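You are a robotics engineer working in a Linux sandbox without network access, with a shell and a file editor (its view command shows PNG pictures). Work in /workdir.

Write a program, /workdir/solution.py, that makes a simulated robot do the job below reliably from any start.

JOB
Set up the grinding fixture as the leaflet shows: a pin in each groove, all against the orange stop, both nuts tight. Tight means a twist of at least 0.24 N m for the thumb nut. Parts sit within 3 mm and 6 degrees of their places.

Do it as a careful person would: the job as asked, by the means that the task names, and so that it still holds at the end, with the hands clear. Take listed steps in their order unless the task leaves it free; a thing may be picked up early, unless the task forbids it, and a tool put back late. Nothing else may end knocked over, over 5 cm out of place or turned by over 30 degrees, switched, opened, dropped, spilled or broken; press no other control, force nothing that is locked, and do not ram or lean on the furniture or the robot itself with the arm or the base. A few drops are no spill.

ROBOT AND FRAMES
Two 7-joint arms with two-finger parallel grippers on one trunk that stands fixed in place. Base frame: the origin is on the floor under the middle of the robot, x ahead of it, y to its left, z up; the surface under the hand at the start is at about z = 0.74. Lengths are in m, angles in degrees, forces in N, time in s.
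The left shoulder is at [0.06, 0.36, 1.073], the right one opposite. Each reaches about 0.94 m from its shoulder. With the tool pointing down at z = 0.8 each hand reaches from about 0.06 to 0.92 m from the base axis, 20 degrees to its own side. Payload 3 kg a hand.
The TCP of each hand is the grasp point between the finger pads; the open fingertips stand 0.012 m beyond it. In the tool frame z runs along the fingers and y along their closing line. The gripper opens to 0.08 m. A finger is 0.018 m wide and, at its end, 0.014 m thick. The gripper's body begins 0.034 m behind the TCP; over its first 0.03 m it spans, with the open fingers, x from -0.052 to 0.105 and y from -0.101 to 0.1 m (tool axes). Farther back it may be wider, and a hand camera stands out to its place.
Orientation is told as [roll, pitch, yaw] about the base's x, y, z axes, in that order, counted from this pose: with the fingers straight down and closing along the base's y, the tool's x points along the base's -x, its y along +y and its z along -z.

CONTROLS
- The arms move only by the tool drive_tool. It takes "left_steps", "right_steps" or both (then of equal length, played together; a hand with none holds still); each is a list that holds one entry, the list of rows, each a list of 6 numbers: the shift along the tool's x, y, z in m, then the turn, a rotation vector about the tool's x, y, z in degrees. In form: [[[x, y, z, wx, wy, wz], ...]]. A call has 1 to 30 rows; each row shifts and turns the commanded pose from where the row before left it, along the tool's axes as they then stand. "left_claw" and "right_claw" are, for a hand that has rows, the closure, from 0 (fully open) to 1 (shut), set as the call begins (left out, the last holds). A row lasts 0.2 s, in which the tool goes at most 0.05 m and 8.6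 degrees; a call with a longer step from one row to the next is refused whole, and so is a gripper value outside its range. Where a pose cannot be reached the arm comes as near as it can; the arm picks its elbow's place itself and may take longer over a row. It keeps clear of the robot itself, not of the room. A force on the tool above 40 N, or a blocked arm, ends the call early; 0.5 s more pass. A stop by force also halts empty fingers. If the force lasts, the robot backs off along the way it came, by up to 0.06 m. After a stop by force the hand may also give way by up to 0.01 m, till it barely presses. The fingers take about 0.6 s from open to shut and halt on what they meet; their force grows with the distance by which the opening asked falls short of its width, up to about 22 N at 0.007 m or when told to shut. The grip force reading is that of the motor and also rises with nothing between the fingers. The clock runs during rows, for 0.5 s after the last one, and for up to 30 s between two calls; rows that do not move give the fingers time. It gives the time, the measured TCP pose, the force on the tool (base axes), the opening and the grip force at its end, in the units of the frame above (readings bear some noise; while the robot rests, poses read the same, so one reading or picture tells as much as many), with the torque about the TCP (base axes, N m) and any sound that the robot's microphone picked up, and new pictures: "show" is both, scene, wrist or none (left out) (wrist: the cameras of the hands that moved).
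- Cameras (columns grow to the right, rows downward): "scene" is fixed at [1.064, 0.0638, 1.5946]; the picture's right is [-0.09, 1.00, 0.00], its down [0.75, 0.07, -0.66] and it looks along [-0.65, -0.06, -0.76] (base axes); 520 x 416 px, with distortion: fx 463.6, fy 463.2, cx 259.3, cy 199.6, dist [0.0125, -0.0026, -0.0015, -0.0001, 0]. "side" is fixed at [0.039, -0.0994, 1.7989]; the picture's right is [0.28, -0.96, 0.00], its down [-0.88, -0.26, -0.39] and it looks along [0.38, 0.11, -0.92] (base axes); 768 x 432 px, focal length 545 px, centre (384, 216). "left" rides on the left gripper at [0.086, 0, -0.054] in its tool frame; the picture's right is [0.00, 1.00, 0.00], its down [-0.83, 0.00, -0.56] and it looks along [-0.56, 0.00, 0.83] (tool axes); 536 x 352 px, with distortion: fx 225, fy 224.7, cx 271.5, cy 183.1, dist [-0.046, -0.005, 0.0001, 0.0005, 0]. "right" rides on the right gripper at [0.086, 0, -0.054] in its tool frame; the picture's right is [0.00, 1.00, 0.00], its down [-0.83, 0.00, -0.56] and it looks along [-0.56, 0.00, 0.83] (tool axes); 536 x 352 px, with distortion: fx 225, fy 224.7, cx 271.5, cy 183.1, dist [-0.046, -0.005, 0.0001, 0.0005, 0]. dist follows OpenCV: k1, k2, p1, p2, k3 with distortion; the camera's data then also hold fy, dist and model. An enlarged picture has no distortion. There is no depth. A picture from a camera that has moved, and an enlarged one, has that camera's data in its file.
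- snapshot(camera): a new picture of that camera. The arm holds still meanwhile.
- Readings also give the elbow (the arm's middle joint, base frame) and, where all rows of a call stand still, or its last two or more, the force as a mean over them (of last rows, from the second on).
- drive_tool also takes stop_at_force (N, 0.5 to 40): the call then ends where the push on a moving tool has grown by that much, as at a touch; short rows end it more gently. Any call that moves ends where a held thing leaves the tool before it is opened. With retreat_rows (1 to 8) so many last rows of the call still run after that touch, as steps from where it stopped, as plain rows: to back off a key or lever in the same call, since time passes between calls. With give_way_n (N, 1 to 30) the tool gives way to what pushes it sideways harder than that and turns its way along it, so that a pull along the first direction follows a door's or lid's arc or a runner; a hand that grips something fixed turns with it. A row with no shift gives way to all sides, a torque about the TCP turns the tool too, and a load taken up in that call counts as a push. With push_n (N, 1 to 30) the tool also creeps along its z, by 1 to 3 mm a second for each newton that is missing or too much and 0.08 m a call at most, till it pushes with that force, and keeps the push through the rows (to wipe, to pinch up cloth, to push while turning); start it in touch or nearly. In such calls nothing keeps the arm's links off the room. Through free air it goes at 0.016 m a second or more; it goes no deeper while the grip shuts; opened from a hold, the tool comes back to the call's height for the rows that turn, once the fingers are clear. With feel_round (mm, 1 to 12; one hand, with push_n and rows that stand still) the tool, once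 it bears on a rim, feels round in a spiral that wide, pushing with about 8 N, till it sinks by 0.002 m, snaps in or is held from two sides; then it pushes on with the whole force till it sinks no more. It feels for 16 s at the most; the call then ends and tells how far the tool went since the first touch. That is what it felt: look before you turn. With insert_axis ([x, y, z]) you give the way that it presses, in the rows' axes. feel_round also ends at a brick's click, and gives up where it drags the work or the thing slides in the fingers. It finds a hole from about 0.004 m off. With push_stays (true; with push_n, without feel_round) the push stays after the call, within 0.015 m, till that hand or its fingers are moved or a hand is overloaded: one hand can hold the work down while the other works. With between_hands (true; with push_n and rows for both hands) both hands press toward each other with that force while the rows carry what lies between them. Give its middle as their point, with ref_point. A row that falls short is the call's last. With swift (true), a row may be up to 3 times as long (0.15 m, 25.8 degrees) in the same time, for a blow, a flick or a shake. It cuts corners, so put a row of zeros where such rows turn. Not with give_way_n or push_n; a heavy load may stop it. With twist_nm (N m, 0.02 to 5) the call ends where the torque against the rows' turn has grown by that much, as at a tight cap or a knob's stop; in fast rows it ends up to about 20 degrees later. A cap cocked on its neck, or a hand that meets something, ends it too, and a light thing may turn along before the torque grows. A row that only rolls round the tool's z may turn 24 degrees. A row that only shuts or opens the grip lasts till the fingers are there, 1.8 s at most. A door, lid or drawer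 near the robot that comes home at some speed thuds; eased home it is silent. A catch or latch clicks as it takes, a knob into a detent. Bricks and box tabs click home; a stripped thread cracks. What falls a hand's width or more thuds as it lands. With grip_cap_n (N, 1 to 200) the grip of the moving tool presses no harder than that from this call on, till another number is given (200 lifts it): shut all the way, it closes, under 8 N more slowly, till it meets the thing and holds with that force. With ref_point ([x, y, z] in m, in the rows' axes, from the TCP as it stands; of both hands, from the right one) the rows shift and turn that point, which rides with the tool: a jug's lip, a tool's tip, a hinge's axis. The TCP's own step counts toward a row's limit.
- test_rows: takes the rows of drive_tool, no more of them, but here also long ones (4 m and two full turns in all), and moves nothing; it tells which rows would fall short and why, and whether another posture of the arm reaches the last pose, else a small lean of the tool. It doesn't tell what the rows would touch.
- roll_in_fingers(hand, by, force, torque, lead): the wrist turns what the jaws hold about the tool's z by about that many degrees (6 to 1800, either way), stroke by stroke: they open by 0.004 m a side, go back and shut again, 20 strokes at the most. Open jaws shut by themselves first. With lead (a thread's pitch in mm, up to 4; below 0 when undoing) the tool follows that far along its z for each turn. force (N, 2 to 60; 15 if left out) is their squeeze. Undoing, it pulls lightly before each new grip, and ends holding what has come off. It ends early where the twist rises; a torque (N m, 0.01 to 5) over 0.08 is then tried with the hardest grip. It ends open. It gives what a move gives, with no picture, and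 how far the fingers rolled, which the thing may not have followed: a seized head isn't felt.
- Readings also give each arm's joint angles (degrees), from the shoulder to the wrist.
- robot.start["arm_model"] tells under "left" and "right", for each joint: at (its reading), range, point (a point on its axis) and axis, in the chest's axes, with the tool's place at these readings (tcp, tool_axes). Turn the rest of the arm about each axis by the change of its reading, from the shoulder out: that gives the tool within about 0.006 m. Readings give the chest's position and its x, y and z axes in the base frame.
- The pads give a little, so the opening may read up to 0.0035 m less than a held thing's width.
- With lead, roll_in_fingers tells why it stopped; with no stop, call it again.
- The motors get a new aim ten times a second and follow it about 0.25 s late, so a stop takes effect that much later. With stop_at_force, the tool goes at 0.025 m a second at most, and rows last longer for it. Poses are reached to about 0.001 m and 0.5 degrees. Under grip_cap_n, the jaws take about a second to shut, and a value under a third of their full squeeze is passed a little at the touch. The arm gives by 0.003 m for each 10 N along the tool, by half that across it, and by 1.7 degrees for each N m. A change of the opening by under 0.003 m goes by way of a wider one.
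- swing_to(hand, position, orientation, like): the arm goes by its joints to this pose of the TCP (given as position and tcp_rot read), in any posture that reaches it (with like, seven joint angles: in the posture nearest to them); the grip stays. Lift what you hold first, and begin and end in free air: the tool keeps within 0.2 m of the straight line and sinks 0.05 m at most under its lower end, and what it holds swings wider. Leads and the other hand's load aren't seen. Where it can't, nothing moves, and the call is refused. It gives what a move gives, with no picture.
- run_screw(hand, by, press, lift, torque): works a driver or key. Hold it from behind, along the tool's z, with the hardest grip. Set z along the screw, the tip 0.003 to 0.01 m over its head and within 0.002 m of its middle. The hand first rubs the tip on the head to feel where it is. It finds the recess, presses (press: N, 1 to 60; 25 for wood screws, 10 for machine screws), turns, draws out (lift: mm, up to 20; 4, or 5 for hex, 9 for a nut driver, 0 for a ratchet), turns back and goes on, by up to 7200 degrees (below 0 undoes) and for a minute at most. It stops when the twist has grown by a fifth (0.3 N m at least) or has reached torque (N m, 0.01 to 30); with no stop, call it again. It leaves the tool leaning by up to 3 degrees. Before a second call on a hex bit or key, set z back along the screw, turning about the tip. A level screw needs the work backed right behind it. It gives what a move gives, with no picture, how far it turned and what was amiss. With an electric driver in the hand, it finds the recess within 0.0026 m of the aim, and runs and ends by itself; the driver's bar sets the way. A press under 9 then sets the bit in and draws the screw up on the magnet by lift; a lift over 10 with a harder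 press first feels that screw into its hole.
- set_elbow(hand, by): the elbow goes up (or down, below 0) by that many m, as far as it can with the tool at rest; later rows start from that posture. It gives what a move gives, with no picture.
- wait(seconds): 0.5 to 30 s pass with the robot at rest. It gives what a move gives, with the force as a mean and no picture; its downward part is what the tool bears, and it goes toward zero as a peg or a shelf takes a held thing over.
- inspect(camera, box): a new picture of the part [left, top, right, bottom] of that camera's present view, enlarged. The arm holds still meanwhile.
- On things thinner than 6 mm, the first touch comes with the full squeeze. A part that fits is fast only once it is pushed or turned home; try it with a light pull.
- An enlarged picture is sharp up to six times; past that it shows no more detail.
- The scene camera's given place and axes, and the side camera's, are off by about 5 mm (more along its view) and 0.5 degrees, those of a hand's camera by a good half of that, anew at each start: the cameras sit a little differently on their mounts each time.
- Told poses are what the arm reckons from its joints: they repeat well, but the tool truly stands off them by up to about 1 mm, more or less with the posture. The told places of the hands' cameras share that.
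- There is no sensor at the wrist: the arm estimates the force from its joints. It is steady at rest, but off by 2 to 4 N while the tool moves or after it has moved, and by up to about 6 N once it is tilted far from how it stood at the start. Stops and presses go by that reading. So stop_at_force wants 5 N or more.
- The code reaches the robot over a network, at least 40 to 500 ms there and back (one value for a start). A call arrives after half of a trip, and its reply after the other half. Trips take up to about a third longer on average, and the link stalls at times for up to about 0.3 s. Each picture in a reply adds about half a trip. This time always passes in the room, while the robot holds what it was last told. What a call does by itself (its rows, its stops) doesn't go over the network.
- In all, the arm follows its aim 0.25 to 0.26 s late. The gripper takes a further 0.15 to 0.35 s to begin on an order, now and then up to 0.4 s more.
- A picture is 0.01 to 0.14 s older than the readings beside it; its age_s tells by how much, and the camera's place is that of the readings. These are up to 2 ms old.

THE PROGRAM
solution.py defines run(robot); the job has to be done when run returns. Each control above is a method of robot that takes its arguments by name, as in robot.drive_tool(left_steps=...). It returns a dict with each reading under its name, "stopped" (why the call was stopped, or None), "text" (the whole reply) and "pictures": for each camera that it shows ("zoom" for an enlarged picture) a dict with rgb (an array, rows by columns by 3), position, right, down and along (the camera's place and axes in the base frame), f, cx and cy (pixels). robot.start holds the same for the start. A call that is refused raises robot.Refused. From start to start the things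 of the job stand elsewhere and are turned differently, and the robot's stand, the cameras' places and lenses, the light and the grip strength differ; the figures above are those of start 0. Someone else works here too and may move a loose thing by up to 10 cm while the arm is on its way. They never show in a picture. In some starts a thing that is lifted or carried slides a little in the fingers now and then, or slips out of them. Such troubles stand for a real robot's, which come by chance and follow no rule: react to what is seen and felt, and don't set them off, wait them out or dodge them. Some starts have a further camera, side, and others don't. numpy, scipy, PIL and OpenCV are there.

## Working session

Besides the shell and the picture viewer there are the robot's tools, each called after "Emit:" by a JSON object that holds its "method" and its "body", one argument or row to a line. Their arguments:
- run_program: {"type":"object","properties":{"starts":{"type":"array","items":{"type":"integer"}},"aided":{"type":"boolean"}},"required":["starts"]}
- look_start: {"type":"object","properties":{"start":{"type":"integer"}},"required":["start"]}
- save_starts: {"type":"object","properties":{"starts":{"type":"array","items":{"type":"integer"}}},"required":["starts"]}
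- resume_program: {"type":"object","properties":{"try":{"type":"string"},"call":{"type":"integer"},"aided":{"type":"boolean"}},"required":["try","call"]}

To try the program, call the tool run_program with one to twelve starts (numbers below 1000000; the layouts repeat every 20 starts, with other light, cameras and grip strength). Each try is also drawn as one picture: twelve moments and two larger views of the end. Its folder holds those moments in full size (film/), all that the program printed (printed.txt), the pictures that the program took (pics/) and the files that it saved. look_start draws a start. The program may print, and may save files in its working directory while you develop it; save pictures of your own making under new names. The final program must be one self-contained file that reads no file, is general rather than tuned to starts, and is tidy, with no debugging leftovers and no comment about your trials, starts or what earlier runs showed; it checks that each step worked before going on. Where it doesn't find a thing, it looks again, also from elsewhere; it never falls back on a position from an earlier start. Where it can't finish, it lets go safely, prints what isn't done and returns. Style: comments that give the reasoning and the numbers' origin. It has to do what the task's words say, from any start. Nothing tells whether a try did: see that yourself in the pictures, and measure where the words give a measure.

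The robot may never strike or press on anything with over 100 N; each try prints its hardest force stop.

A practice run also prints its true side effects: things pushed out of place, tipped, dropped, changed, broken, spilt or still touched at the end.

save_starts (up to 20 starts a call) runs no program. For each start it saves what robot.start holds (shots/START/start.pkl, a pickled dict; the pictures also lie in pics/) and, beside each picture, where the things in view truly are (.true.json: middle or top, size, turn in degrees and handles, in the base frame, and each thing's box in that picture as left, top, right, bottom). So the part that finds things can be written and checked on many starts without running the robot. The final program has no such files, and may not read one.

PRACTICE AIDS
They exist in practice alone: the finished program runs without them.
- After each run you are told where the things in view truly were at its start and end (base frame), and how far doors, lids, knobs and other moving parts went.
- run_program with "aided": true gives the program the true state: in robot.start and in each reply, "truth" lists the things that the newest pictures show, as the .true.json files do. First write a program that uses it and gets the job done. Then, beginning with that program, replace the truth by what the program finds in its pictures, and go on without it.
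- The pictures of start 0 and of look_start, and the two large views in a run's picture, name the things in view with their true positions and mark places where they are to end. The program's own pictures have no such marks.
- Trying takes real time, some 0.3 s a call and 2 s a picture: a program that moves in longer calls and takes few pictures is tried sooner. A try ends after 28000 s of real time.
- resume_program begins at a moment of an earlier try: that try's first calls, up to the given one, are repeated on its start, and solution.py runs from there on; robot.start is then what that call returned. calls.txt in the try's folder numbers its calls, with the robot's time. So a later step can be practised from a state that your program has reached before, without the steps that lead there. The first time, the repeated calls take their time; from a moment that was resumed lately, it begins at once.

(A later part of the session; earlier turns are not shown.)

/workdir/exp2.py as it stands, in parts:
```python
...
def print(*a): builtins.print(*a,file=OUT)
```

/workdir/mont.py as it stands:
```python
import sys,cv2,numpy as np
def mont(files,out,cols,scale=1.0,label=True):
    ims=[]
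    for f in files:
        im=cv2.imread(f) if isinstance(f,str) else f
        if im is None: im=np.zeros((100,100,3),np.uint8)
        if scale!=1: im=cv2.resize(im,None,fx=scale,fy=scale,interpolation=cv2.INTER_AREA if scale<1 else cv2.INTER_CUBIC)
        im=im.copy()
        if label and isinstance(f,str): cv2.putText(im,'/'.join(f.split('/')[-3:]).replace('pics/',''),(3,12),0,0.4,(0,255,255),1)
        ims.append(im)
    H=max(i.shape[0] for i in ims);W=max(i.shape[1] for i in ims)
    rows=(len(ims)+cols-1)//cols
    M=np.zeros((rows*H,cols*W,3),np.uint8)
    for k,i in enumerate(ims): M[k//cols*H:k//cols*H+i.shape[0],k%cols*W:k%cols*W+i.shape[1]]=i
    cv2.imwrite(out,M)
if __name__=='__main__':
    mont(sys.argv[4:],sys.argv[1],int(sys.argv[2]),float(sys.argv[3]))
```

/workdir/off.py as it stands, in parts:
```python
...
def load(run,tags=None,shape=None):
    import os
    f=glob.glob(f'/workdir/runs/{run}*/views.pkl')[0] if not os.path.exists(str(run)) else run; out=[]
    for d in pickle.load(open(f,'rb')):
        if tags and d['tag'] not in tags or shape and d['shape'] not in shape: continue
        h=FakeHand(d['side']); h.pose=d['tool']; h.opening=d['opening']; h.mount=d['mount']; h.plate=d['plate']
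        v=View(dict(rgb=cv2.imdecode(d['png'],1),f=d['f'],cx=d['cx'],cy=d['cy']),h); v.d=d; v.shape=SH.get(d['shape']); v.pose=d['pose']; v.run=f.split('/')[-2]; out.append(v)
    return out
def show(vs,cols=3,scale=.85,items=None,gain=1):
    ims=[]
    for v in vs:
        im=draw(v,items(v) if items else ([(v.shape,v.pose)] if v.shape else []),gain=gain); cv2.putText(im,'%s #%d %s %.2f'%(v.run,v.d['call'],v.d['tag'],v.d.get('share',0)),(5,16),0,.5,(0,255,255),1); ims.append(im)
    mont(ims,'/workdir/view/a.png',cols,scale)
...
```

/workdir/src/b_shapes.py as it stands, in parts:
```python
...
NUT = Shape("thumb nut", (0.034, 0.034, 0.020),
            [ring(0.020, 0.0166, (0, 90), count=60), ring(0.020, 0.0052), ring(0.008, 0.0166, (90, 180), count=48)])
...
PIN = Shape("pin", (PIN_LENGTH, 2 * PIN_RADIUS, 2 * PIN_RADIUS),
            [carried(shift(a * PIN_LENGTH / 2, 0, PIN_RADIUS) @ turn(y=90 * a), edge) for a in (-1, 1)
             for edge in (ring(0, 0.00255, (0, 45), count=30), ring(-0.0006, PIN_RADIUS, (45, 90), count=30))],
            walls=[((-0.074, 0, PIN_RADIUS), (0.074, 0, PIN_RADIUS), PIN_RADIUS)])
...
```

```bash
cd /workdir && ls runs | tail -10; grep -nE "FORCED|TROUBLE|SEEK|PLAN thumb|LOOK. thumb|PUT|NUDGE" runs/024_start38/dev.txt | tail -75 | cut -c1-170; cat off.py
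```

```text
023_start7
023_start9
024_start21
024_start22
024_start24
024_start26
024_start28
024_start35
024_start38
024_start39
1597:SEEK thumb nut [679.99  75.18 760.  ] 0.115 (0.39, 1, '[639.  91. 783.]') (0.41, 1, '[639. 114. 780.]') (0.37, 1, '[708.  90. 782.]')
1602:SEEK thumb nut [639.5   92.82 800.22] 0.020 (0.39, 1, '[633. 113. 781.]') (0.38, 1, '[634.  86. 781.]') (0.36, 1, '[634. 108. 784.]')
1607:SEEK thumb nut [639.29 114.02 796.71] 0.020 (0.4, 1, '[648. 101. 781.]') (0.38, 1, '[634. 114. 786.]') (0.37, 1, '[648. 107. 780.]')
1612:SEEK thumb nut [707.75  92.41 798.89] 0.020 (0.48, 1, '[709. 113. 783.]') (0.45, 1, '[716. 112. 782.]') (0.44, 1, '[709.  91. 784.]')
1617:SEEK thumb nut [689.7  369.19 760.  ] 0.115
1630:TROUBLE no hand can get at the thumb nut
1657:SEEK thumb nut [709.33 112.73 760.  ] 0.115 (0.41, 1, '[640.  39. 782.]') (0.38, 1, '[643.  65. 778.]') (0.38, 1, '[643.  45. 780.]')
1662:SEEK thumb nut [639.89  40.7  799.06] 0.020 (0.42, 1, '[636.  48. 783.]') (0.4, 1, '[635.  36. 779.]') (0.38, 1, '[647.  33. 780.]')
1667:SEEK thumb nut [642.95  64.61 794.95] 0.020 (0.34, 1, '[635.  53. 782.]') (0.34, 1, '[634.  74. 782.]') (0.3, 1, '[648.  53. 780.]')
1672:SEEK thumb nut [644.99 121.18 797.32] 0.020 (0.42, 1, '[648. 122. 777.]') (0.4, 1, '[637. 103. 779.]') (0.38, 1, '[650. 103. 779.]')
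1688:TROUBLE the right hand did not get there (out of reach)
1716:SEEK thumb nut [709.33 112.73 760.  ] 0.115 (0.39, 1, '[643.  38. 780.]') (0.37, 1, '[645. 104. 780.]') (0.37, 1, '[643.  65. 778.]')
1721:SEEK thumb nut [642.87  40.03 797.35] 0.020 (0.4, 1, '[635.  47. 783.]') (0.4, 1, '[635.  55. 782.]') (0.37, 1, '[635.  42. 780.]')
1726:SEEK thumb nut [644.74 100.5  796.98] 0.020 (0.37, 1, '[635. 113. 783.]') (0.36, 1, '[635.  97. 784.]') (0.32, 1, '[650.  99. 782.]')
1731:SEEK thumb nut [643.2   64.5  795.09] 0.020 (0.37, 1, '[634.  75. 782.]') (0.34, 1, '[649.  74. 785.]') (0.33, 1, '[635.  53. 783.]')
1750:SEEK thumb nut [797.   92.5 760. ] 0.115 (0.42, 0, '[857.  12. 783.]') (0.41, 0, '[864.   8. 792.]') (0.4, 0, '[862.  61. 782.]')
1754:SEEK thumb nut [848.25  11.14 788.32] 0.020 (0.41, 1, '[866.  18. 793.]') (0.41, 0, '[858.  15. 783.]') (0.39, 0, '[864.  20. 788.]')
1758:SEEK thumb nut [853.69  59.88 786.74] 0.020 (0.42, 0, '[866.  44. 793.]') (0.39, 0, '[862.  54. 784.]') (0.36, 0, '[861.  43. 780.]')
1762:SEEK thumb nut [733.04 117.69 798.46] 0.020 (0.4, 1, '[719. 103. 779.]') (0.39, 1, '[718. 115. 782.]') (0.38, 1, '[720. 107. 783.]')
1767:SEEK thumb nut [561.5 220.  760. ] 0.115 (0.48, 0, '[561. 212. 736.]') (0.55, 2, '[561. 214. 741.]') (0.34, 0, '[553. 217. 742.]')
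1772:SEEK thumb nut [560.98 213.48 746.39] 0.020 (0.38, 0, '[562. 213. 738.]') (0.42, 2, '[560. 213. 741.]') (0.37, 1, '[559. 232. 753.]')
1777:SEEK thumb nut [639.63 152.6  786.22] 0.020 (0.36, 1, '[637. 135. 781.]') (0.35, 1, '[644. 135. 780.]') (0.33, 1, '[637. 140. 781.]')
1782:SEEK thumb nut [630.72 144.78 769.61] 0.020 (0.36, 1, '[635. 135. 780.]') (0.34, 1, '[640. 127. 780.]') (0.34, 1, '[635. 138. 780.]')
1788:SEEK thumb nut [689.7  369.19 760.  ] 0.115
1789:SEEK thumb nut [950. 349. 760.] 0.115
1790:SEEK thumb nut [951.5 539.5 760. ] 0.115
1803:PLAN thumb nut left 11.842 [ 7.    0.   27.35] lean 20.000 at [865.74  17.71 793.08]
1806:LOOK1 thumb nut 0.527 [5.35 6.94 0.13][ 0.  -0.  -3.7]
1808:LOOK2 thumb nut 0.336 [0.47 0.02 0.07][-0.    0.   -0.23]
1810:TROUBLE the hand met something at the thumb nut
1833:SEEK thumb nut [871.21  21.55 760.  ] 0.115
1851:SEEK thumb nut [679.99  75.18 760.  ] 0.115 (0.39, 1, '[722. 112. 779.]') (0.39, 1, '[639. 114. 780.]') (0.37, 1, '[641.  90. 784.]')
1856:SEEK thumb nut [722.16 113.3  795.8 ] 0.020 (0.41, 1, '[716. 102. 779.]') (0.4, 1, '[713. 100. 779.]') (0.36, 1, '[716. 106. 782.]')
1861:SEEK thumb nut [638.99 114.06 797.05] 0.020 (0.37, 1, '[635. 113. 786.]') (0.37, 1, '[638. 103. 780.]') (0.38, 1, '[634. 126. 783.]')
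1866:SEEK thumb nut [641.77  92.38 800.75] 0.020 (0.43, 1, '[635. 113. 783.]') (0.42, 1, '[643. 113. 783.]') (0.36, 1, '[634.  81. 781.]')
1871:SEEK thumb nut [689.7  369.19 760.  ] 0.115
1884:PLAN thumb nut left 8.449 [ 4.67  0.   26.38] lean 10.000 at [635.44 112.92 782.96]
1886:LOOK1 thumb nut 0.384 [3.87 1.14 0.04][-0.    0.   -1.46]
1888:LOOK2 thumb nut 0.444 [-0.24  0.02  0.04][-0.    0.   -0.29]
1892:TROUBLE the fingers missed the thumb nut
1919:SEEK thumb nut [636.2  109.22 760.  ] 0.115 (0.47, 1, '[639.  58. 780.]') (0.45, 1, '[635.  95. 781.]') (0.38, 1, '[633. 113. 782.]')
1924:SEEK thumb nut [638.52  58.53 796.52] 0.020 (0.36, 1, '[635.  38. 779.]') (0.38, 1, '[634.  64. 781.]') (0.35, 1, '[638.  69. 784.]')
1929:SEEK thumb nut [634.07  98.13 797.9 ] 0.020 (0.45, 1, '[633. 114. 781.]') (0.38, 1, '[634.  81. 778.]') (0.36, 1, '[633.  87. 780.]')
1935:SEEK thumb nut [638.01 118.51 796.42] 0.020 (0.41, 1, '[634. 103. 780.]') (0.38, 1, '[634. 108. 782.]') (0.36, 1, '[642. 108. 782.]')
1951:TROUBLE the right hand did not get there (out of reach)
1979:SEEK thumb nut [636.2  109.22 760.  ] 0.115 (0.47, 1, '[639.  58. 780.]') (0.41, 1, '[634.  82. 780.]') (0.39, 1, '[634. 114. 783.]')
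1984:SEEK thumb nut [638.44  58.71 797.07] 0.020 (0.36, 1, '[635.  38. 778.]') (0.36, 1, '[634.  69. 784.]') (0.38, 1, '[634.  76. 782.]')
1989:SEEK thumb nut [634.3   80.42 797.11] 0.020 (0.36, 1, '[634.  60. 780.]') (0.38, 1, '[634.  86. 781.]') (0.35, 1, '[638.  91. 784.]')
1994:SEEK thumb nut [633.91 116.13 799.37] 0.020 (0.4, 1, '[634. 135. 784.]') (0.39, 1, '[646. 102. 778.]') (0.36, 1, '[637. 102. 779.]')
2013:SEEK thumb nut [679.99  75.18 760.  ] 0.115 (0.4, 1, '[644.  79. 778.]') (0.39, 1, '[641.  60. 780.]') (0.42, 1, '[639. 114. 780.]')
2018:SEEK thumb nut [644.38  76.23 794.87] 0.020 (0.4, 1, '[634.  91. 784.]') (0.39, 1, '[635.  84. 786.]') (0.34, 1, '[646.  91. 783.]')
2023:SEEK thumb nut [638.78 114.22 797.15] 0.020 (0.37, 1, '[635. 113. 786.]') (0.36, 1, '[645. 107. 780.]') (0.35, 1, '[638. 102. 780.]')
2028:SEEK thumb nut [638.53   8.46 788.31] 0.020 (0.43, 1, '[642.  25. 782.]') (0.41, 1, '[634.  25. 782.]') (0.42, 1, '[638.  20. 782.]')
2033:SEEK thumb nut [797.  94. 760.] 0.115 (0.43, 0, '[859.  11. 784.]') (0.41, 0, '[863.  60. 783.]') (0.39, 0, '[865.   7. 793.]')
2037:SEEK thumb nut [849.88   9.98 789.15] 0.020 (0.4, 1, '[868.   7. 797.]') (0.39, 0, '[864.  13. 791.]') (0.42, 2, '[859.  22. 786.]')
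2041:SEEK thumb nut [854.49  59.29 787.96] 0.020 (0.41, 0, '[874.  56. 799.]') (0.38, 0, '[862.  41. 787.]') (0.38, 0, '[863.  51. 781.]')
2045:SEEK thumb nut [861.92   8.82 808.1 ] 0.020 (0.43, 0, '[867.  21. 793.]') (0.39, 0, '[866.   9. 797.]') (0.39, 0, '[876.  22. 809.]')
2049:SEEK thumb nut [689.7  369.19 760.  ] 0.115
2050:SEEK thumb nut [948.5 349.  760. ] 0.115
2051:SEEK thumb nut [950.  551.5 760. ] 0.115
2063:TROUBLE no hand can get at the thumb nut
2090:SEEK thumb nut [642.02  24.71 760.  ] 0.115 (0.46, 1, '[715.  70. 781.]') (0.45, 1, '[635.  69. 781.]') (0.45, 1, '[643.  69. 780.]')
2095:SEEK thumb nut [714.22  69.59 798.08] 0.020 (0.47, 1, '[710.  90. 783.]') (0.46, 1, '[713.  89. 782.]') (0.4, 1, '[710.  72. 783.]')
2100:SEEK thumb nut [634.93  69.62 798.36] 0.020 (0.4, 1, '[633.  91. 784.]') (0.39, 1, '[638.  85. 784.]') (0.38, 1, '[632.  73. 782.]')
2105:SEEK thumb nut [634.56  47.39 798.88] 0.020 (0.41, 1, '[634.  68. 784.]') (0.39, 1, '[641.  69. 784.]') (0.41, 1, '[638.  63. 783.]')
2122:SEEK thumb nut [679.99  75.18 760.  ] 0.115 (0.43, 1, '[721. 114. 780.]') (0.38, 1, '[641.  80. 780.]') (0.41, 1, '[639. 114. 780.]')
2127:SEEK thumb nut [721.15 114.   796.94] 0.020 (0.41, 1, '[712. 107. 782.]') (0.34, 1, '[714.  96. 782.]') (0.33, 1, '[717. 115. 783.]')
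2132:SEEK thumb nut [641.6   76.92 796.44] 0.020 (0.39, 1, '[633.  91. 783.]') (0.36, 1, '[634.  60. 780.]') (0.37, 1, '[635.  85. 784.]')
2137:SEEK thumb nut [638.77 114.02 797.44] 0.020 (0.37, 1, '[635. 114. 786.]') (0.37, 1, '[647. 107. 780.]') (0.32, 1, '[646. 104. 780.]')
2142:SEEK thumb nut [689.7  369.19 760.  ] 0.115
2143:SEEK thumb nut [1007.  343.  760.] 0.115
2156:PLAN thumb nut left 8.701 [ 7.    0.   26.38] lean 10.000 at [709.97  89.78 783.05]
2158:LOOK1 thumb nut 0.479 [ 6.03 -2.03  0.01][ 0.    0.   -2.88]
2160:LOOK2 thumb nut 0.384 [-0.06  0.04  0.05][-0.    0.    0.22]
2164:TROUBLE the fingers missed the thumb nut
# offline helpers
import pickle,glob,numpy as np,cv2
src=''.join(open(f).read() for f in sorted(glob.glob('/workdir/src/[a-y]_*.py')))
exec(compile(src,'solution','exec'))
from mont import mont
A=np.radians(34.17)
MOUNT0=np.eye(4); MOUNT0[:3,:3]=np.array([[0,1,0],[-np.cos(A),0,-np.sin(A)],[-np.sin(A),0,np.cos(A)]]).T; MOUNT0[:3,3]=[0.0864,0,-0.0538]
class FakeHand:
    def __init__(s,side): s.side=side; s.mount=MOUNT0.copy(); s.opening=0.08; s.frame=np.eye(4)
    told=property(lambda s:s.pose)
def old(n):
    d=pickle.load(open(f'/workdir/data/s{n}.pkl','rb')); H={k:FakeHand(k) for k in('left','right')}; V=[]
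    for p in d['log']:
        h=H[p['side']]; h.pose=np.eye(4); h.pose[:3,:3]=p['R']; h.pose[:3,3]=p['p']; v=View(p,h); v.tag=p['tag']; V.append(v)
    return d,H,V
def draw(view,items,k=1,blockers=(),gain=1):
    im=cv2.resize(np.clip(view.rgb[...,::-1]*gain,0,255).astype(np.uint8),None,fx=k,fy=k,interpolation=cv2.INTER_CUBIC)
    for shape,pose in items:
        for u in view.edges(shape,pose,blockers)[1]:
            x,y=np.round((u+.5)*k-.5).astype(int); im[y,x]=(0,0,255)
            if k>1: im[y:y+2,x:x+2]=(0,0,255)
    return im
OLD=[0,3,6,7,9,11,12,13,15,17,18,25]
def old_cal(n):
    import os
    d,H,V=old(n); f=f'/workdir/data/cal{n}.pkl'
    if not os.path.exists(f):
        out={}
        for side in('right','left'):
            vs=[v for v in V if v.tag=='cal' and v.hand.side==side]; plate=flat(*d['C'][:2],PLATE_TOP)
            P=[fit_pose([v],PLATE,search_pose(v,PLATE,plate,[.014,.014,.008,0,0,2],pitch=.002),[.004,.004,.004,1,1,1],windows=(2,1.5,1,.7,.5,.4,.4))[0] for v in vs]
            out[side]=solve_mount(vs,P,H[side].mount,plate)[:2]
        pickle.dump(out,open(f,'wb'))
    for side,(m,p) in pickle.load(open(f,'rb')).items(): H[side].mount=m; H[side].plate=p
    return d,H,V
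NAMES={'steel dowel':DOWEL,'orange end stop':STOP,'pin blank':PIN,'grooved vee bar':VEE,'spacer collar':COLLAR,'brass clamp bar':BRASS}
np.set_printoptions(precision=2,suppress=True,linewidth=200)
SH={s.name:s for s in(PLATE,DOWEL,VEE,STOP,PIN,BRASS,COLLAR,NUT,RACK,HOLDER)}
def load(run,tags=None,shape=None):
    import os
    f=glob.glob(f'/workdir/runs/{run}*/views.pkl')[0] if not os.path.exists(str(run)) else run; out=[]
    for d in pickle.load(open(f,'rb')):
        if tags and d['tag'] not in tags or shape and d['shape'] not in shape: continue
        h=FakeHand(d['side']); h.pose=d['tool']; h.opening=d['opening']; h.mount=d['mount']; h.plate=d['plate']
        v=View(dict(rgb=cv2.imdecode(d['png'],1),f=d['f'],cx=d['cx'],cy=d['cy']),h); v.d=d; v.shape=SH.get(d['shape']); v.pose=d['pose']; v.run=f.split('/')[-2]; out.append(v)
    return out
def show(vs,cols=3,scale=.85,items=None,gain=1):
    ims=[]
    for v in vs:
        im=draw(v,items(v) if items else ([(v.shape,v.pose)] if v.shape else []),gain=gain); cv2.putText(im,'%s #%d %s %.2f'%(v.run,v.d['call'],v.d['tag'],v.d.get('share',0)),(5,16),0,.5,(0,255,255),1); ims.append(im)
    mont(ims,'/workdir/view/a.png',cols,scale)
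def things_of(v):
    out=[]
    for n,k,p in v.d['things']:
        S=SH.get(n,LEAFLET)
        out.append((LIES.get(S,[S])[k] if isinstance(k,int) else S if np.allclose(k,np.eye(4)) else S.tipped(turn(*rotation_vector(k))),p))
    return out
def seek_items(v): return [(LIES[v.shape][v.d['lie']],v.pose)] if v.pose is not None else []
LOG=[]
def dev(*a): LOG.append(a)
def keep(*a,**k): pass
def trace(*a): pass
def delta(a,b): return ''
def fmt(v): return ''
class FakeRobot:
    start=pickle.load(open('/workdir/shots/0/start.pkl','rb'))
def set_pose(h,pose,opening=0.08):
    h.reading=dict(h.reading); h.reading[h.side+'_position']=pose[:3,3].copy(); h.reading[h.side+'_tcp_rot']=Rotation.from_matrix((pose@DOWNWARD)[:3,:3]).as_euler('xyz',degrees=True); h.reading[h.side+'_grip_width']=opening
def survey_of(key):
    if isinstance(key,int):
        d,H,V=old_cal(key); return [v for v in V if v.tag=='survey'],H['right'].plate
    V=load(key,['survey'])[:12]; L=load(key,['pick','check'])
    for v in V:
        same=[w for w in L if w.hand.side==v.hand.side]
        if same: v.hand.mount=same[0].hand.mount
    import re
    m=re.search(r'CAL right \S+ \S+ \[(.*?)\] \[(.*?)\]',open(glob.glob(f'/workdir/runs/{key}*/dev.txt')[0]).read()); p=list(map(float,m[1].split()))
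    return V,flat(p[0]/1e3,p[1]/1e3,PLATE_TOP,float(m[2].split()[2]))
def job_of(key):
    V,plate=survey_of(key); j=Job(FakeRobot()); j.survey=lambda:V; j.calibrate=lambda h:flat(*plate[:2,3],PLATE_TOP,heading(plate)); j.find_everything(); return j
LAY={0:0,1:'014_start1',2:'020_start2',3:'020_start3',4:'010_start4',5:25,6:6,7:7,8:'020_start8',9:9,11:11,12:12,13:'020_start13',15:15,17:17,18:18,19:'020_start19'}
def lay_job(n):
    _,fixed,parts,clutter,table,walls=pickle.load(open(f'/workdir/data/lay{n}.pkl','rb')); j=Job(FakeRobot())
    j.fixed={SH.get(k,LEAFLET):p for k,p in fixed.items()}; j.parts=[Part(SH[k],p) for k,p in parts]; j.clutter,j.table,j.walls=clutter,table,walls; return j
```

```bash
cd /workdir && grep -nE "FORCED|TROUBLE|SEEK|PLAN thumb|LOOK. thumb|PUT|NUDGE|DROPS" runs/024_start38/dev.txt | head -32 | cut -c1-170; ls runs/024_start38; cat > t30.py <<'E'
from off import *
V=[v for v in load('024_start38',['seek']) if v.shape is NUT]
print(len(V),[ (v.d['call'],np.round(v.d['target']*1e3),v.d['radius']) for v in V[:40:3]])
a=[v for v in V if abs(v.d['target'][0]-.561)<.002][:6]
show(V[:3]+a,3,.7,seek_items)
E
python3 t30.py
```

```text
1:DROPS {'brass bar': (0,), 'thumb nut': (1,), 'dowel': (2,)}
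120:FORCED dowel 5 28 [497.97 148.73 761.99]
121:TROUBLE the dowel slipped out of the fingers
134:SEEK dowel [497.97 148.73 760.  ] 0.115 (0.45, 1, '[491. 143. 738.]') (0.44, 1, '[493. 140. 738.]') (0.42, 1, '[493. 141. 739.]')
140:SEEK dowel [490.74 143.24 743.05] 0.020 (0.51, 1, '[491. 143. 740.]') (0.45, 1, '[493. 141. 740.]') (0.43, 1, '[493. 141. 739.]')
150:PUT dowel 2.394 8 [505. 150. 740.] -150.000
427:FORCED brass bar 6 31 [ 598.76 -127.75  776.68]
428:TROUBLE the brass bar slipped out of the fingers
453:SEEK brass bar [ 598.76 -127.65  760.  ] 0.115 (0.76, 0, '[ 599. -128.  740.]') (0.57, 0, '[ 600. -118.  740.]') (0.57, 0, '[ 602. -128.  740.]')
459:SEEK brass bar [ 599.02 -127.67  747.59] 0.040 (0.77, 0, '[ 599. -128.  740.]') (0.55, 0, '[ 599. -117.  740.]') (0.54, 0, '[ 598. -138.  740.]')
499:TROUBLE the collar is not where it was
527:SEEK collar [551.68 -23.19 760.  ] 0.115 (0.76, 0, '[498.  36. 740.]') (0.38, 1, '[501.  32. 738.]') (0.39, 1, '[502.  37. 736.]')
535:SEEK collar [497.92  36.63 748.48] 0.020 (0.78, 0, '[498.  37. 740.]') (0.43, 0, '[497.  31. 739.]') (0.42, 0, '[491.  38. 739.]')
582:PLAN thumb nut left 0.089 [ 0.  0. 18.] lean -0.000 at [521.   89.5 740. ]
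584:LOOK1 thumb nut 0.823 [-1.2   1.49 -0.01][0. 0. 0.]
586:LOOK2 thumb nut 0.696 [-0.   -0.04  0.06][-0. -0.  0.]
647:PLAN thumb nut left 0.009 [ 0.  0. 18.] lean -0.000 at [467.  228.5 740. ]
651:LOOK1 thumb nut 0.779 [-0.93  1.45 -0.  ][-0.  0.  0.]
653:LOOK2 thumb nut 0.696 [-0.01  0.04 -0.16][0. 0. 0.]
660:FORCED thumb nut 8 29 [534.75 215.01 777.94]
661:TROUBLE the thumb nut slipped out of the fingers
689:SEEK thumb nut [534.75 215.01 760.  ] 0.115 (0.52, 2, '[561. 214. 741.]') (0.43, 0, '[560. 215. 738.]') (0.41, 1, '[559. 228. 746.]')
694:SEEK thumb nut [561.43 214.59 751.36] 0.020 (0.43, 2, '[560. 213. 741.]') (0.37, 0, '[562. 212. 739.]') (0.32, 2, '[560. 208. 735.]')
699:SEEK thumb nut [609.47 129.73 790.53] 0.020 (0.34, 1, '[628. 129. 781.]') (0.3, 1, '[627. 130. 780.]') (0.23, 1, '[625. 119. 769.]')
704:SEEK thumb nut [625.37 151.44 776.46] 0.020 (0.37, 1, '[633. 140. 780.]') (0.32, 1, '[639. 143. 779.]') (0.3, 1, '[634. 146. 778.]')
722:TROUBLE the right hand did not get there (out of reach)
751:SEEK thumb nut [534.75 215.01 760.  ] 0.115 (0.54, 2, '[558. 213. 739.]') (0.51, 1, '[560. 233. 751.]') (0.43, 0, '[560. 215. 738.]')
756:SEEK thumb nut [560.43 214.2  748.62] 0.020 (0.42, 2, '[560. 213. 741.]') (0.39, 1, '[555. 229. 749.]') (0.36, 0, '[561. 214. 739.]')
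761:SEEK thumb nut [625.25 151.38 776.52] 0.020 (0.36, 1, '[633. 139. 782.]') (0.34, 1, '[635. 138. 781.]') (0.33, 1, '[634. 143. 779.]')
766:SEEK thumb nut [612.46 133.09 792.08] 0.020 (0.34, 1, '[630. 124. 779.]') (0.28, 1, '[630. 130. 779.]') (0.21, 1, '[626. 119. 770.]')
784:SEEK thumb nut [679.99  75.18 760.  ] 0.115 (0.39, 1, '[641.  60. 780.]') (0.39, 1, '[640.  90. 784.]') (0.4, 1, '[639. 114. 780.]')
789:SEEK thumb nut [640.71  56.78 796.85] 0.020 (0.4, 1, '[634.  69. 784.]') (0.35, 1, '[634.  55. 783.]') (0.34, 1, '[634.  43. 779.]')
calls.txt
dev.txt
film
film.png
pics
printed.txt
solution.py
views.pkl
378 [(571, array([535., 215., 760.]), 0.115), (578, array([561., 215., 751.]), 0.02), (585, array([609., 130., 791.]), 0.02), (592, array([625., 151., 776.]), 0.02), (633, array([535., 215., 760.]), 0.115), (640, array([560., 214., 749.]), 0.02), (647, array([625., 151., 777.]), 0.02), (654, array([612., 133., 792.]), 0.02), (685, array([680.,  75., 760.]), 0.115), (692, array([641.,  57., 797.]), 0.02), (699, array([640.,  93., 801.]), 0.02), (706, array([639., 114., 797.]), 0.02), (713, array([690., 369., 760.]), 0.115), (721, array([797.,  93., 760.]), 0.115)]
```

View /workdir/view/a.png

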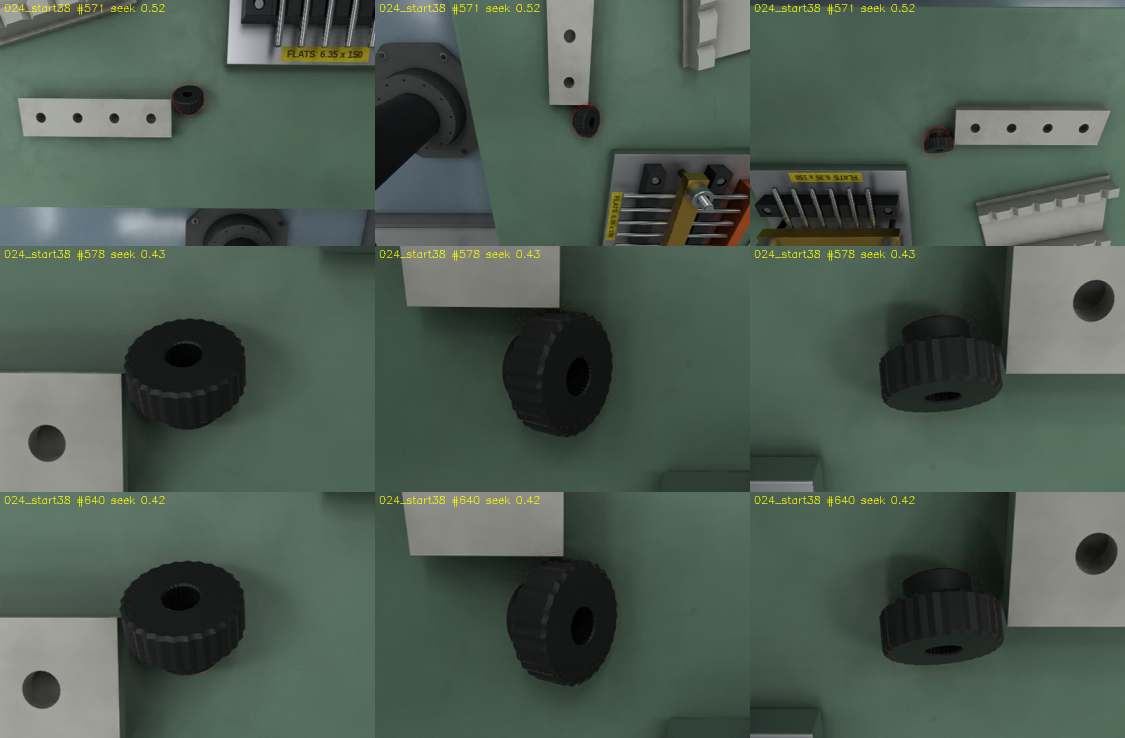

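```bash
cd /workdir && sed -n 1,135p src/c_edges.py; cat t25.py; for s in 21 26 39 35; do echo == $s; grep -nE "FORCED|TROUBLE" runs/024_start$s/dev.txt | cut -c1-110; done
```

```text
# ---------------------------------------------------------------------------------------------
# Measuring a thing's pose from its edges
# ---------------------------------------------------------------------------------------------

def sample(image, pixels):
    pixels = pixels.astype(np.float32)
    return cv2.remap(image, pixels[..., 0], pixels[..., 1], cv2.INTER_LINEAR, borderMode=cv2.BORDER_REPLICATE)


class View:
    """An enlarged (so undistorted) picture of a hand camera, with the hand's state at that time."""

    def __init__(self, picture, hand):
        self.rgb = np.asarray(picture["rgb"], np.float32)
        self.focal, self.centre = picture["f"], np.array([picture["cx"], picture["cy"]])
        self.hand, self.told, self.opening = hand, hand.told, hand.opening
        self.known_slopes, self.classes = {}, None
        # The square root evens out the grain between dark and bright things.
        self.tone = cv2.GaussianBlur(np.sqrt(self.rgb + 4), (0, 0), 0.8)
        self.grain = float(np.median(np.linalg.norm(self.tone[:, 2:] - self.tone[:, :-2], axis=2))) + 0.02

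    @property
    def tool(self):
        return self.hand.frame @ self.told

    @property
    def camera(self):
        return self.tool @ self.hand.mount

    def project(self, points):
        local = apply(inverse(self.camera), points)
        return local[..., :2] / np.maximum(local[..., 2:], 1e-3) * self.focal + self.centre

    def inside(self, pixels, margin=3):
        return ((pixels > margin) & (pixels < np.array(self.rgb.shape[1::-1]) - 1 - margin)).all(-1)

    def edges(self, shape, pose, blockers):
        """The thing's edge points that this view shows: own coordinates, pixels, normals in the picture."""
        eye = self.camera[:3, 3]
        own, directions = shape.seen_from(apply(inverse(pose), eye))
        points = apply(pose, own)
        pixels = self.project(points)
        along = unit(self.project(apply(pose, own + 1e-4 * directions)) - pixels)
        hand = moved(self.tool, finger_boxes(self.opening) + HAND_BODY[:1])
        covers = [(middle, half + 0.0004) for middle, half in hand] + list(blockers)
        shown = self.inside(pixels) & ~hidden(eye, points, covers)
        return own[shown], pixels[shown], np.c_[-along[:, 1], along[:, 0]][shown]

    def contrast(self, pixels, normals, offsets, base=1.0):
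        """Colour step across each edge at the given offsets along its normal, in units of the grain."""
        spots = pixels[:, None] + offsets[None, :, None] * normals[:, None]
        across, along = normals[:, None] * base, normals[:, None, ::-1] * [1.5, -1.5]
        step = sum(sample(self.tone, spots + across + k * along) - sample(self.tone, spots - across + k * along)
                   for k in (-1, 0, 1))
        return np.linalg.norm(step, axis=2) / (3 * self.grain)

    def slopes(self, blur):
        """Squared colour steps at a scale, by doubled direction, so that an edge's sign does not matter."""
        if blur not in self.known_slopes:
            tone = cv2.GaussianBlur(self.tone, (0, 0), blur) * (2.5 * blur / self.grain)
            dy, dx = np.gradient(tone, axis=(0, 1))
            self.known_slopes[blur] = np.dstack([(dx * dx - dy * dy).sum(2), (2 * dx * dy).sum(2)]).astype(np.float32)
        return self.known_slopes[blur]

    def pixel_size(self, point):
        return max(apply(inverse(self.camera), point)[2], 0.03) / self.focal


def edge_score(view, slopes, pixels, normals):
    """From 0 to 1, for each row of pixels: many fair edges count for more than a few glints."""
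    nx, ny = normals.T
    square = sample(slopes, pixels) * view.inside(pixels)[..., None]
    contrast = np.sqrt(np.maximum(square[..., 0] * (nx * nx - ny * ny) + square[..., 1] * 2 * nx * ny, 0))
    return (contrast / (contrast + 8)).mean(1)


def search_pose(view, shape, pose, reach, blockers=(), pitch=0.001):
    """Of the poses on a grid round this one, the one whose edges lie on the most contrast.

    reach is the grid's half size (x, y, z in m and three turns in degrees, in the thing's own axes).
    Returns the pose and its score, from 0 to 1.
    """
    own, _, normals = view.edges(shape, pose, blockers)
    if len(own) < 12:
        return pose, 0.0
    some = slice(None, None, 1 + len(own) // 250)
    own, normals = own[some], normals[some]
    strides = [pitch] * 3 + [np.degrees(pitch / np.linalg.norm(own, axis=1).max())] * 3
    spans = [np.arange(-round(size / step), round(size / step) + 1) * step for size, step in zip(reach, strides)]
    shifts = np.array(list(itertools.product(*spans[:3])))
    slopes = view.slopes(max(1, round(0.5 * pitch / view.pixel_size(pose[:3, 3]))))
    best = pose, 0.0
    for angles in itertools.product(*spans[3:]):
        pixels = view.project(apply(pose, apply(turn(*angles), own) + shifts[:, None]))
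        scores = edge_score(view, slopes, pixels, normals)
        if scores.max() > best[1]:
            best = pose @ shift(*shifts[scores.argmax()]) @ turn(*angles), float(scores.max())
    return best


def fit_pose(views, shape, pose, spread, blockers=(), windows=(0.9, 0.6, 0.4, 0.3, 0.25, 0.25)):
    """Move the pose till the thing's edges lie on the edges of the pictures.

    spread is how well the pose is known beforehand (x, y, z in m and three turns in degrees, in the
    thing's own axes); windows tell in mm how far an edge is looked for in each round.  Returns the
    pose and the share of the edge points that have an edge of the picture within 0.3 mm.
    """
    spread = np.maximum(np.r_[spread[:3], np.radians(spread[3:])], 1e-7)
    total, share = np.zeros(6), 0.0
    for window in windows:
        matrix, vector, hits = np.diag(spread ** -2), -total / spread ** 2, []
        for view in views:
            own, pixels, normals = view.edges(shape, pose, blockers)
            if len(own) < 12:
                continue
            size = view.pixel_size(pose[:3, 3])
            offsets = np.linspace(-1, 1, 33) * max(window * 1e-3 / size, 1.2) * 1.5
            contrast = view.contrast(pixels, normals, offsets)
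            peaks = (contrast[:, 1:-1] >= contrast[:, :-2]) & (contrast[:, 1:-1] > contrast[:, 2:])
            liking = peaks * contrast[:, 1:-1] * np.exp(-(offsets[1:-1] / offsets[-1] * 1.5) ** 2 / 2)
            best = liking.argmax(1) + 1
            strength = contrast[np.arange(len(own)), best] * (liking.max(1) > 0)
            miss = offsets[best]
            hits.append((strength > 2.5) & (abs(miss) < max(0.0003 / size, 0.8)))
            slopes = np.stack([((view.project(apply(pose, own + 1e-5 * axis)) - pixels) * normals).sum(1) / 1e-5
                               for axis in np.eye(3)], 1)
            slopes = np.c_[slopes, np.cross(own, slopes)]
            # Neighbouring points share their errors, so each counts as if it were 0.5 mm uncertain.
            weight = (strength > 2.0) * strength / (strength + 5) / (1 + (miss / offsets[-1] * 4) ** 2)
            weight *= (size / 0.0005) ** 2
            matrix = matrix + slopes.T @ (weight[:, None] * slopes)
            vector = vector + slopes.T @ (weight * miss)
        if not hits:
from off import *
import time
for r in ['023_start3','023_start9','023_start17','022_start11']:
    for v in load(r,['rack'])[:1]: print(r,round(v.d['share'],2),round(fit_pose([v],RACK,v.pose,(0.003,0.003,0.0005,0,0,2),windows=(1.5,1,.6,.4,.3,.25))[1],2))
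for r,idx in (('023_start3',(2,3,15)),('023_start10',(2,3,5,7))):
    V=load(r,['seek']); c=sorted(set(v.d['call'] for v in V))
    for k in idx:
        W=[v for v in V if v.d['call']==c[k]]; v=W[0]; t=time.time()
        things=[(s,fit_pose(W,s,p,(0.002,0.002,0,0,0,0.5),windows=(2,1,.5))[0]) for s,p in things_of(v)]
        bl=[(m,h-.001) for s,p in things for m,h in moved(p,s.boxes)]
        f=recognise(W,v.shape,v.d['target'],v.d['radius'],things,bl,v.d['seats'])
        print(r,k,v.d['radius'],round(v.d['share'],2),[(round(float(s),2),np.round(p[:3,3]*1e3).tolist()) for s,_,p in f[:3]],round(time.time()-t))
== 21
158:FORCED vee bar 8 27 [ 694.29 -170.53  778.12]
159:TROUBLE the vee bar slipped out of the fingers
301:TROUBLE the pin is not where it was
351:TROUBLE the right hand did not get there (out of reach)
453:TROUBLE the pin is not where it was
540:TROUBLE the pin is not where it was
591:TROUBLE the right hand did not get there (out of reach)
675:TROUBLE the pin is not where it was
859:FORCED brass bar 16 42 [ 795.45 -164.24  761.86]
860:TROUBLE the brass bar slipped out of the fingers
938:FORCED collar 7 25 [ 733.17 -163.12  762.24]
939:TROUBLE the collar slipped out of the fingers
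== 26
190:FORCED stop 6 43 [ 656.67 -378.61  761.76]
191:TROUBLE the stop slipped out of the fingers
417:FORCED brass bar 17 27 [670.67 -91.03 810.64]
418:TROUBLE the brass bar slipped out of the fingers
485:TROUBLE the pin is not in its place
546:TROUBLE no hand can get at the pin
597:TROUBLE the right hand did not get there (out of reach)
684:TROUBLE the pin is not where it was
885:TROUBLE the thumb nut is not where it was
947:FORCED thumb nut 16 22 [ 692.79 -101.73  848.21]
948:TROUBLE the thumb nut slipped out of the fingers
== 39
81:FORCED dowel 5 37 [511.67  48.53 769.07]
82:TROUBLE the dowel slipped out of the fingers
112:TROUBLE the dowel slipped out of the fingers
199:TROUBLE the vee bar is not where it was
304:TROUBLE the pin did not go in as it was held
387:FORCED pin 5 45 [645.69 253.21 793.6 ]
388:TROUBLE the pin slipped out of the fingers
435:TROUBLE the right hand did not get there (out of reach)
567:TROUBLE no hand can get at the pin
632:TROUBLE no hand can get at the pin
681:TROUBLE the right hand did not get there (out of reach)
796:TROUBLE the pin is not in its place
884:TROUBLE the pin is not in its place
1029:FORCED collar 14 35 [718.31 -58.25 800.07]
1030:TROUBLE the collar slipped out of the fingers
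== 35
114:TROUBLE the dowel slipped out of the fingers
144:TROUBLE the dowel slipped out of the fingers
329:FORCED pin 24 40 [688.05  48.51 807.21]
330:TROUBLE the pin slipped out of the fingers
380:TROUBLE the right hand did not get there (out of reach)
622:TROUBLE the brass bar slipped out of the fingers
799:FORCED thumb nut 8 24 [443.05  66.66 761.78]
800:TROUBLE the thumb nut slipped out of the fingers
```

```bash
cd /workdir && f(){ sed -n "$2,$3p" runs/024_start$1/dev.txt | grep -vE "^ +#|AUDIT|TEXT|CLUTTER" | sed -E 's/ +/ /g' | cut -c1-150; }; f 21 285 470 | head -36; echo; f 26 418 720 | head -40
```

```text
PUSH 21.595 [-0.74 0.22 -0.4 ][-0. -0. -0.]
CHECK pin 0.576 [-0.27 -0.01 0.01][ 0. -0. -0.02]
PLAN pin left 1.637 [-69. 0. 7.] lean -0.000 at [618.69 276.53 764.17]
LOOK1 pin 0.373 [-0.55 -1.13 -0.18][ 0. 0. -0.56]
LOOK2 pin 0.268 [ 0.27 0.07 -0.17][-0. 0. 0.03]
TROUBLE the pin is not where it was
PLATE 0.814 [-0.06 -0.04 0. ][-0. -0. 0.08]
SEEK pin [618.11 275.41 760. ] 0.115 (0.36, 0, '[618. 277. 761.]') (0.34, 0, '[618. 277. 764.]') (0.3, 0, '[608. 277. 766.]')
SEEK pin [618.39 277.06 764.54] 0.040 (0.38, 0, '[618. 276. 765.]') (0.31, 0, '[605. 276. 766.]') (0.29, 0, '[618. 279. 763.]')
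SEEK pin [647.45 278.12 765.12] 0.040 (0.39, 0, '[618. 276. 766.]') (0.33, 0, '[618. 277. 765.]') (0.27, 0, '[611. 276. 762.]')
TROUBLE the right hand did not get there (out of reach)
PLATE 0.737 [-0.01 -0.24 0. ][ 0. -0. 0.03]
SEEK pin [618.11 275.41 760. ] 0.115 (0.35, 0, '[618. 277. 764.]') (0.33, 0, '[618. 277. 764.]') (0.3, 0, '[606. 276. 762.]')
SEEK pin [618.11 276.79 767.08] 0.040 (0.4, 0, '[618. 276. 765.]') (0.3, 0, '[618. 279. 762.]') (0.29, 0, '[654. 276. 759.]')
SEEK pin [649.51 274.97 768.67] 0.040 (0.38, 0, '[618. 276. 764.]') (0.32, 0, '[618. 277. 765.]') (0.27, 0, '[652. 277. 759.]')
SEEK pin [629.9 25.03 760. ] 0.115 (0.32, 0, '[657. 45. 767.]') (0.3, 0, '[656. 41. 760.]') (0.27, 0, '[628. -4. 771.]')
SEEK pin [657.48 45.43 769.71] 0.040 (0.26, 0, '[681. 51. 766.]') (0.23, 0, '[658. 58. 752.]') (0.24, 0, '[654. 48. 771.]')
SEEK pin [628.02 -3.68 774.23] 0.040 (0.36, 0, '[633. -8. 780.]') (0.33, 0, '[633. -29. 779.]') (0.33, 0, '[634. -11. 780.]')
SEEK pin [924.5 449.5 760. ] 0.115
RACK 0.856 [-0.03 -0.52 0.02][-0. -0. -0.27]
PIN 0.391 [-0.03 -0.03 -0. ][ 0. 0. -0.]
PIN 0.482 [ 0.62 -0.34 -0. ][0. 0. 0.]
PIN 0.586 [-0.4 -0.2 -0. ][0. 0. 0.]
PIN 0.518 [-0.13 -0.35 0. ][0. 0. 0.]
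PLAN pin left 1.426 [-69. 0. 7.] lean -0.000 at [617.4 275.77 764.99]
LOOK1 pin 0.654 [-0.65 1.18 -0.06][-0. -0. 0.17]
LOOK2 pin 0.686 [ 0.21 -0.01 -0.52][ 0. -0. -0.04]
HELD pin 0.889 0.886 [-0.06 -0.05 -0.05][ 0. -0.26 -0.02]
ABOVE [ 0.21 0.62 -1.01][-0.1 0.24 0.19]
SEAT pin [0.83 0.19 1.13][-0.1 0.04 0.09]
PUSH 21.192 [0.64 0.28 0.71][-0. -0. -0.]
CHECK pin 0.465 [ 0.12 -0.09 0.01][ 0. 0. -0.33]
PLAN pin left 1.714 [-69. 0. 7.] lean -0.000 at [614.73 247.85 764.19]
LOOK1 pin 0.366 [-0.72 -0.64 -0.05][ 0. 0. -0.05]
LOOK2 pin 0.233 [ 0.12 -0.06 -0.18][ 0. 0. -0.07]
TROUBLE the pin is not where it was

TROUBLE the brass bar slipped out of the fingers
PLATE 0.795 [-0.36 0.05 0. ][-0. -0. -0.01]
SEEK brass bar [670.67 -91.03 760. ] 0.115 (0.71, 0, '[ 633. -103. 737.]') (0.58, 0, '[ 628. -103. 740.]') (0.57, 0, '[ 629. -113. 739.]')
SEEK brass bar [ 631.14 -103.15 745.09] 0.040 (0.8, 0, '[ 628. -103. 740.]') (0.56, 0, '[628. -94. 741.]') (0.56, 0, '[ 628. -114. 740.]')
STOP 0.774 [-0.32 4.98 -0.56][ -0.1 12.4 -179.56]
GAP [11.93 14.41 14.12 14.49 14.07 14.37] -1.442
GAP [22.92 22.85 22.83 22.81 22.8 22.85] -0.772
GAP [22.91 22.87 22.93 22.83 0.93 22.81 12.7 ] -0.954
GAP [22.91 22.88 22.82 0.66 22.82 1.57 1.38] -1.696
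GAP [-0.67 -0.45 -0.66 -0.37 -0.74 -0.42] -1.571
GAP [-0.97 -0.5 -0.66 -0.41 -0.73 -0.55] -1.686
PUSH 13.951 [ 0.49 -0.49 0.41][ 0.1 -0.1 0.08]
CHECK pin 0.444 [-0.46 0.16 -0.01][-0.01 -0. 0.37]
PUSH 22.595 [ 0.18 -0.19 0.31][ 0.1 -0.2 -0.02]
CHECK pin 0.188 [ 0.15 -0.14 0. ][0.01 0. 0.03]
TROUBLE the pin is not in its place
PLATE 0.792 [-0.4 0.27 -0. ][-0. -0. -0.02]
SEEK pin [731.4 -57.95 760. ] 0.115 (0.51, 0, '[729. -50. 779.]') (0.49, 0, '[731. -29. 778.]') (0.49, 0, '[731. -65. 781.]')
SEEK pin [728.86 -50.44 782.38] 0.040 (0.48, 0, '[722. -63. 776.]') (0.47, 0, '[732. -55. 780.]') (0.5, 0, '[734. -66. 780.]')
SEEK pin [709.58 -35.89 760. ] 0.115 (0.5, 0, '[727. -49. 778.]') (0.48, 0, '[729. -16. 780.]') (0.47, 0, '[726. -46. 780.]')
SEEK pin [727.51 -49.17 781.27] 0.040 (0.46, 0, '[729. -20. 778.]') (0.44, 0, '[732. -15. 777.]') (0.42, 0, '[733. -21. 782.]')
SEEK pin [729.02 -16.25 783.3 ] 0.040 (0.52, 0, '[729. -18. 777.]') (0.49, 0, '[723. -48. 775.]') (0.46, 0, '[725. -45. 779.]')
PLAN brass bar right 4.559 [36. 0. 16.] lean -0.000 at [ 628.37 -103.3 740. ]
LOOK1 brass bar 0.885 [-0.15 0.48 0.3 ][-0. 0. -0.14]
LOOK2 brass bar 0.917 [-0.03 -0.16 -0.12][0. 0. 0.01]
PUT brass bar 0.158 1 [ 655. -175. 740.] 180.000
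TROUBLE no hand can get at the pin
PLATE 0.783 [-0.14 0.2 -0. ][-0. 0. -0.04]
SEEK pin [728.58 -18.19 760. ] 0.115 (0.5, 0, '[728. -49. 779.]') (0.47, 0, '[730. -17. 778.]') (0.47, 0, '[730. -28. 777.]')
SEEK pin [728.32 -49.38 782.05] 0.040 (0.44, 0, '[734. -16. 779.]') (0.42, 0, '[721. -45. 781.]') (0.42, 0, '[725. -20. 775.]')
SEEK pin [729.74 -16.65 780.92] 0.040 (0.51, 0, '[728. -18. 777.]') (0.48, 0, '[723. -48. 778.]') (0.45, 0, '[732. -54. 781.]')
SEEK pin [710.43 -36.12 778.42] 0.040 (0.47, 0, '[731. -16. 779.]') (0.44, 0, '[736. -52. 778.]') (0.42, 0, '[730. -28. 776.]')
TROUBLE the right hand did not get there (out of reach)
PLATE 0.822 [-0.33 0.23 -0. ][ 0. -0. 0.01]
SEEK pin [728.58 -18.19 760. ] 0.115 (0.5, 0, '[728. -49. 778.]') (0.47, 0, '[730. -28. 777.]') (0.47, 0, '[730. -17. 777.]')
SEEK pin [728.32 -49.49 781.47] 0.040 (0.47, 0, '[729. -18. 777.]') (0.42, 0, '[721. -45. 781.]') (0.43, 0, '[724. -20. 776.]')
SEEK pin [730.32 -28.12 780.61] 0.040 (0.49, 0, '[728. -18. 777.]') (0.46, 0, '[724. -48. 778.]') (0.41, 0, '[733. -50. 783.]')
SEEK pin [710.29 -36.39 779.45] 0.040 (0.47, 0, '[731. -16. 779.]') (0.41, 0, '[733. -28. 775.]') (0.39, 0, '[730. -53. 776.]')
SEEK pin [849.5 -24.5 760. ] 0.115 (0.42, 0, '[734. -49. 772.]') (0.38, 0, '[ 926. -107. 743.]') (0.38, 0, '[748. -52. 778.]')
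SEEK pin [734.2 -49.03 775.08] 0.040 (0.48, 0, '[729. -18. 777.]') (0.41, 0, '[733. -65. 784.]') (0.41, 0, '[733. -29. 776.]')
```

```bash
cd /workdir && cat > t30.py <<'E'
from off import *
V=[v for v in load('024_start21',['pick']) if v.shape is PIN]
print([(v.d['call'],round(v.d['share'],2)) for v in V])
k=[i for i,v in enumerate(V) if v.d['share']<.3][0]
W=load('024_start26',['pins'])
show(V[k-1:k+3]+W[1:3],2,.75)
E
python3 t30.py; grep -hE "LOOK. pin" runs/02[2-4]*/dev.txt | awk '{print $1, int($3*10)/10}' | sort | uniq -c | tr '\n' ';'
```

```text
[(200, 0.72), (202, 0.72), (220, 0.79), (222, 0.7), (242, 0.37), (244, 0.27), (385, 0.65), (387, 0.69), (405, 0.37), (407, 0.23), (502, 0.3), (504, 0.24), (656, 0.26), (755, 0.45), (757, 0.37), (774, 0.63), (776, 0.73), (794, 0.7), (796, 0.69)]
      1 LOOK1 0.2;      7 LOOK1 0.3;     18 LOOK1 0.4;     31 LOOK1 0.5;     30 LOOK1 0.6;     42 LOOK1 0.7;     18 LOOK1 0.8;      3 LOOK1 0.9;      2 LOOK2 0;      3 LOOK2 0.2;     18 LOOK2 0.3;     15 LOOK2 0.4;     20 LOOK2 0.5;     17 LOOK2 0.6;     34 LOOK2 0.7;     34 LOOK2 0.8;      6 LOOK2 0.9;
```

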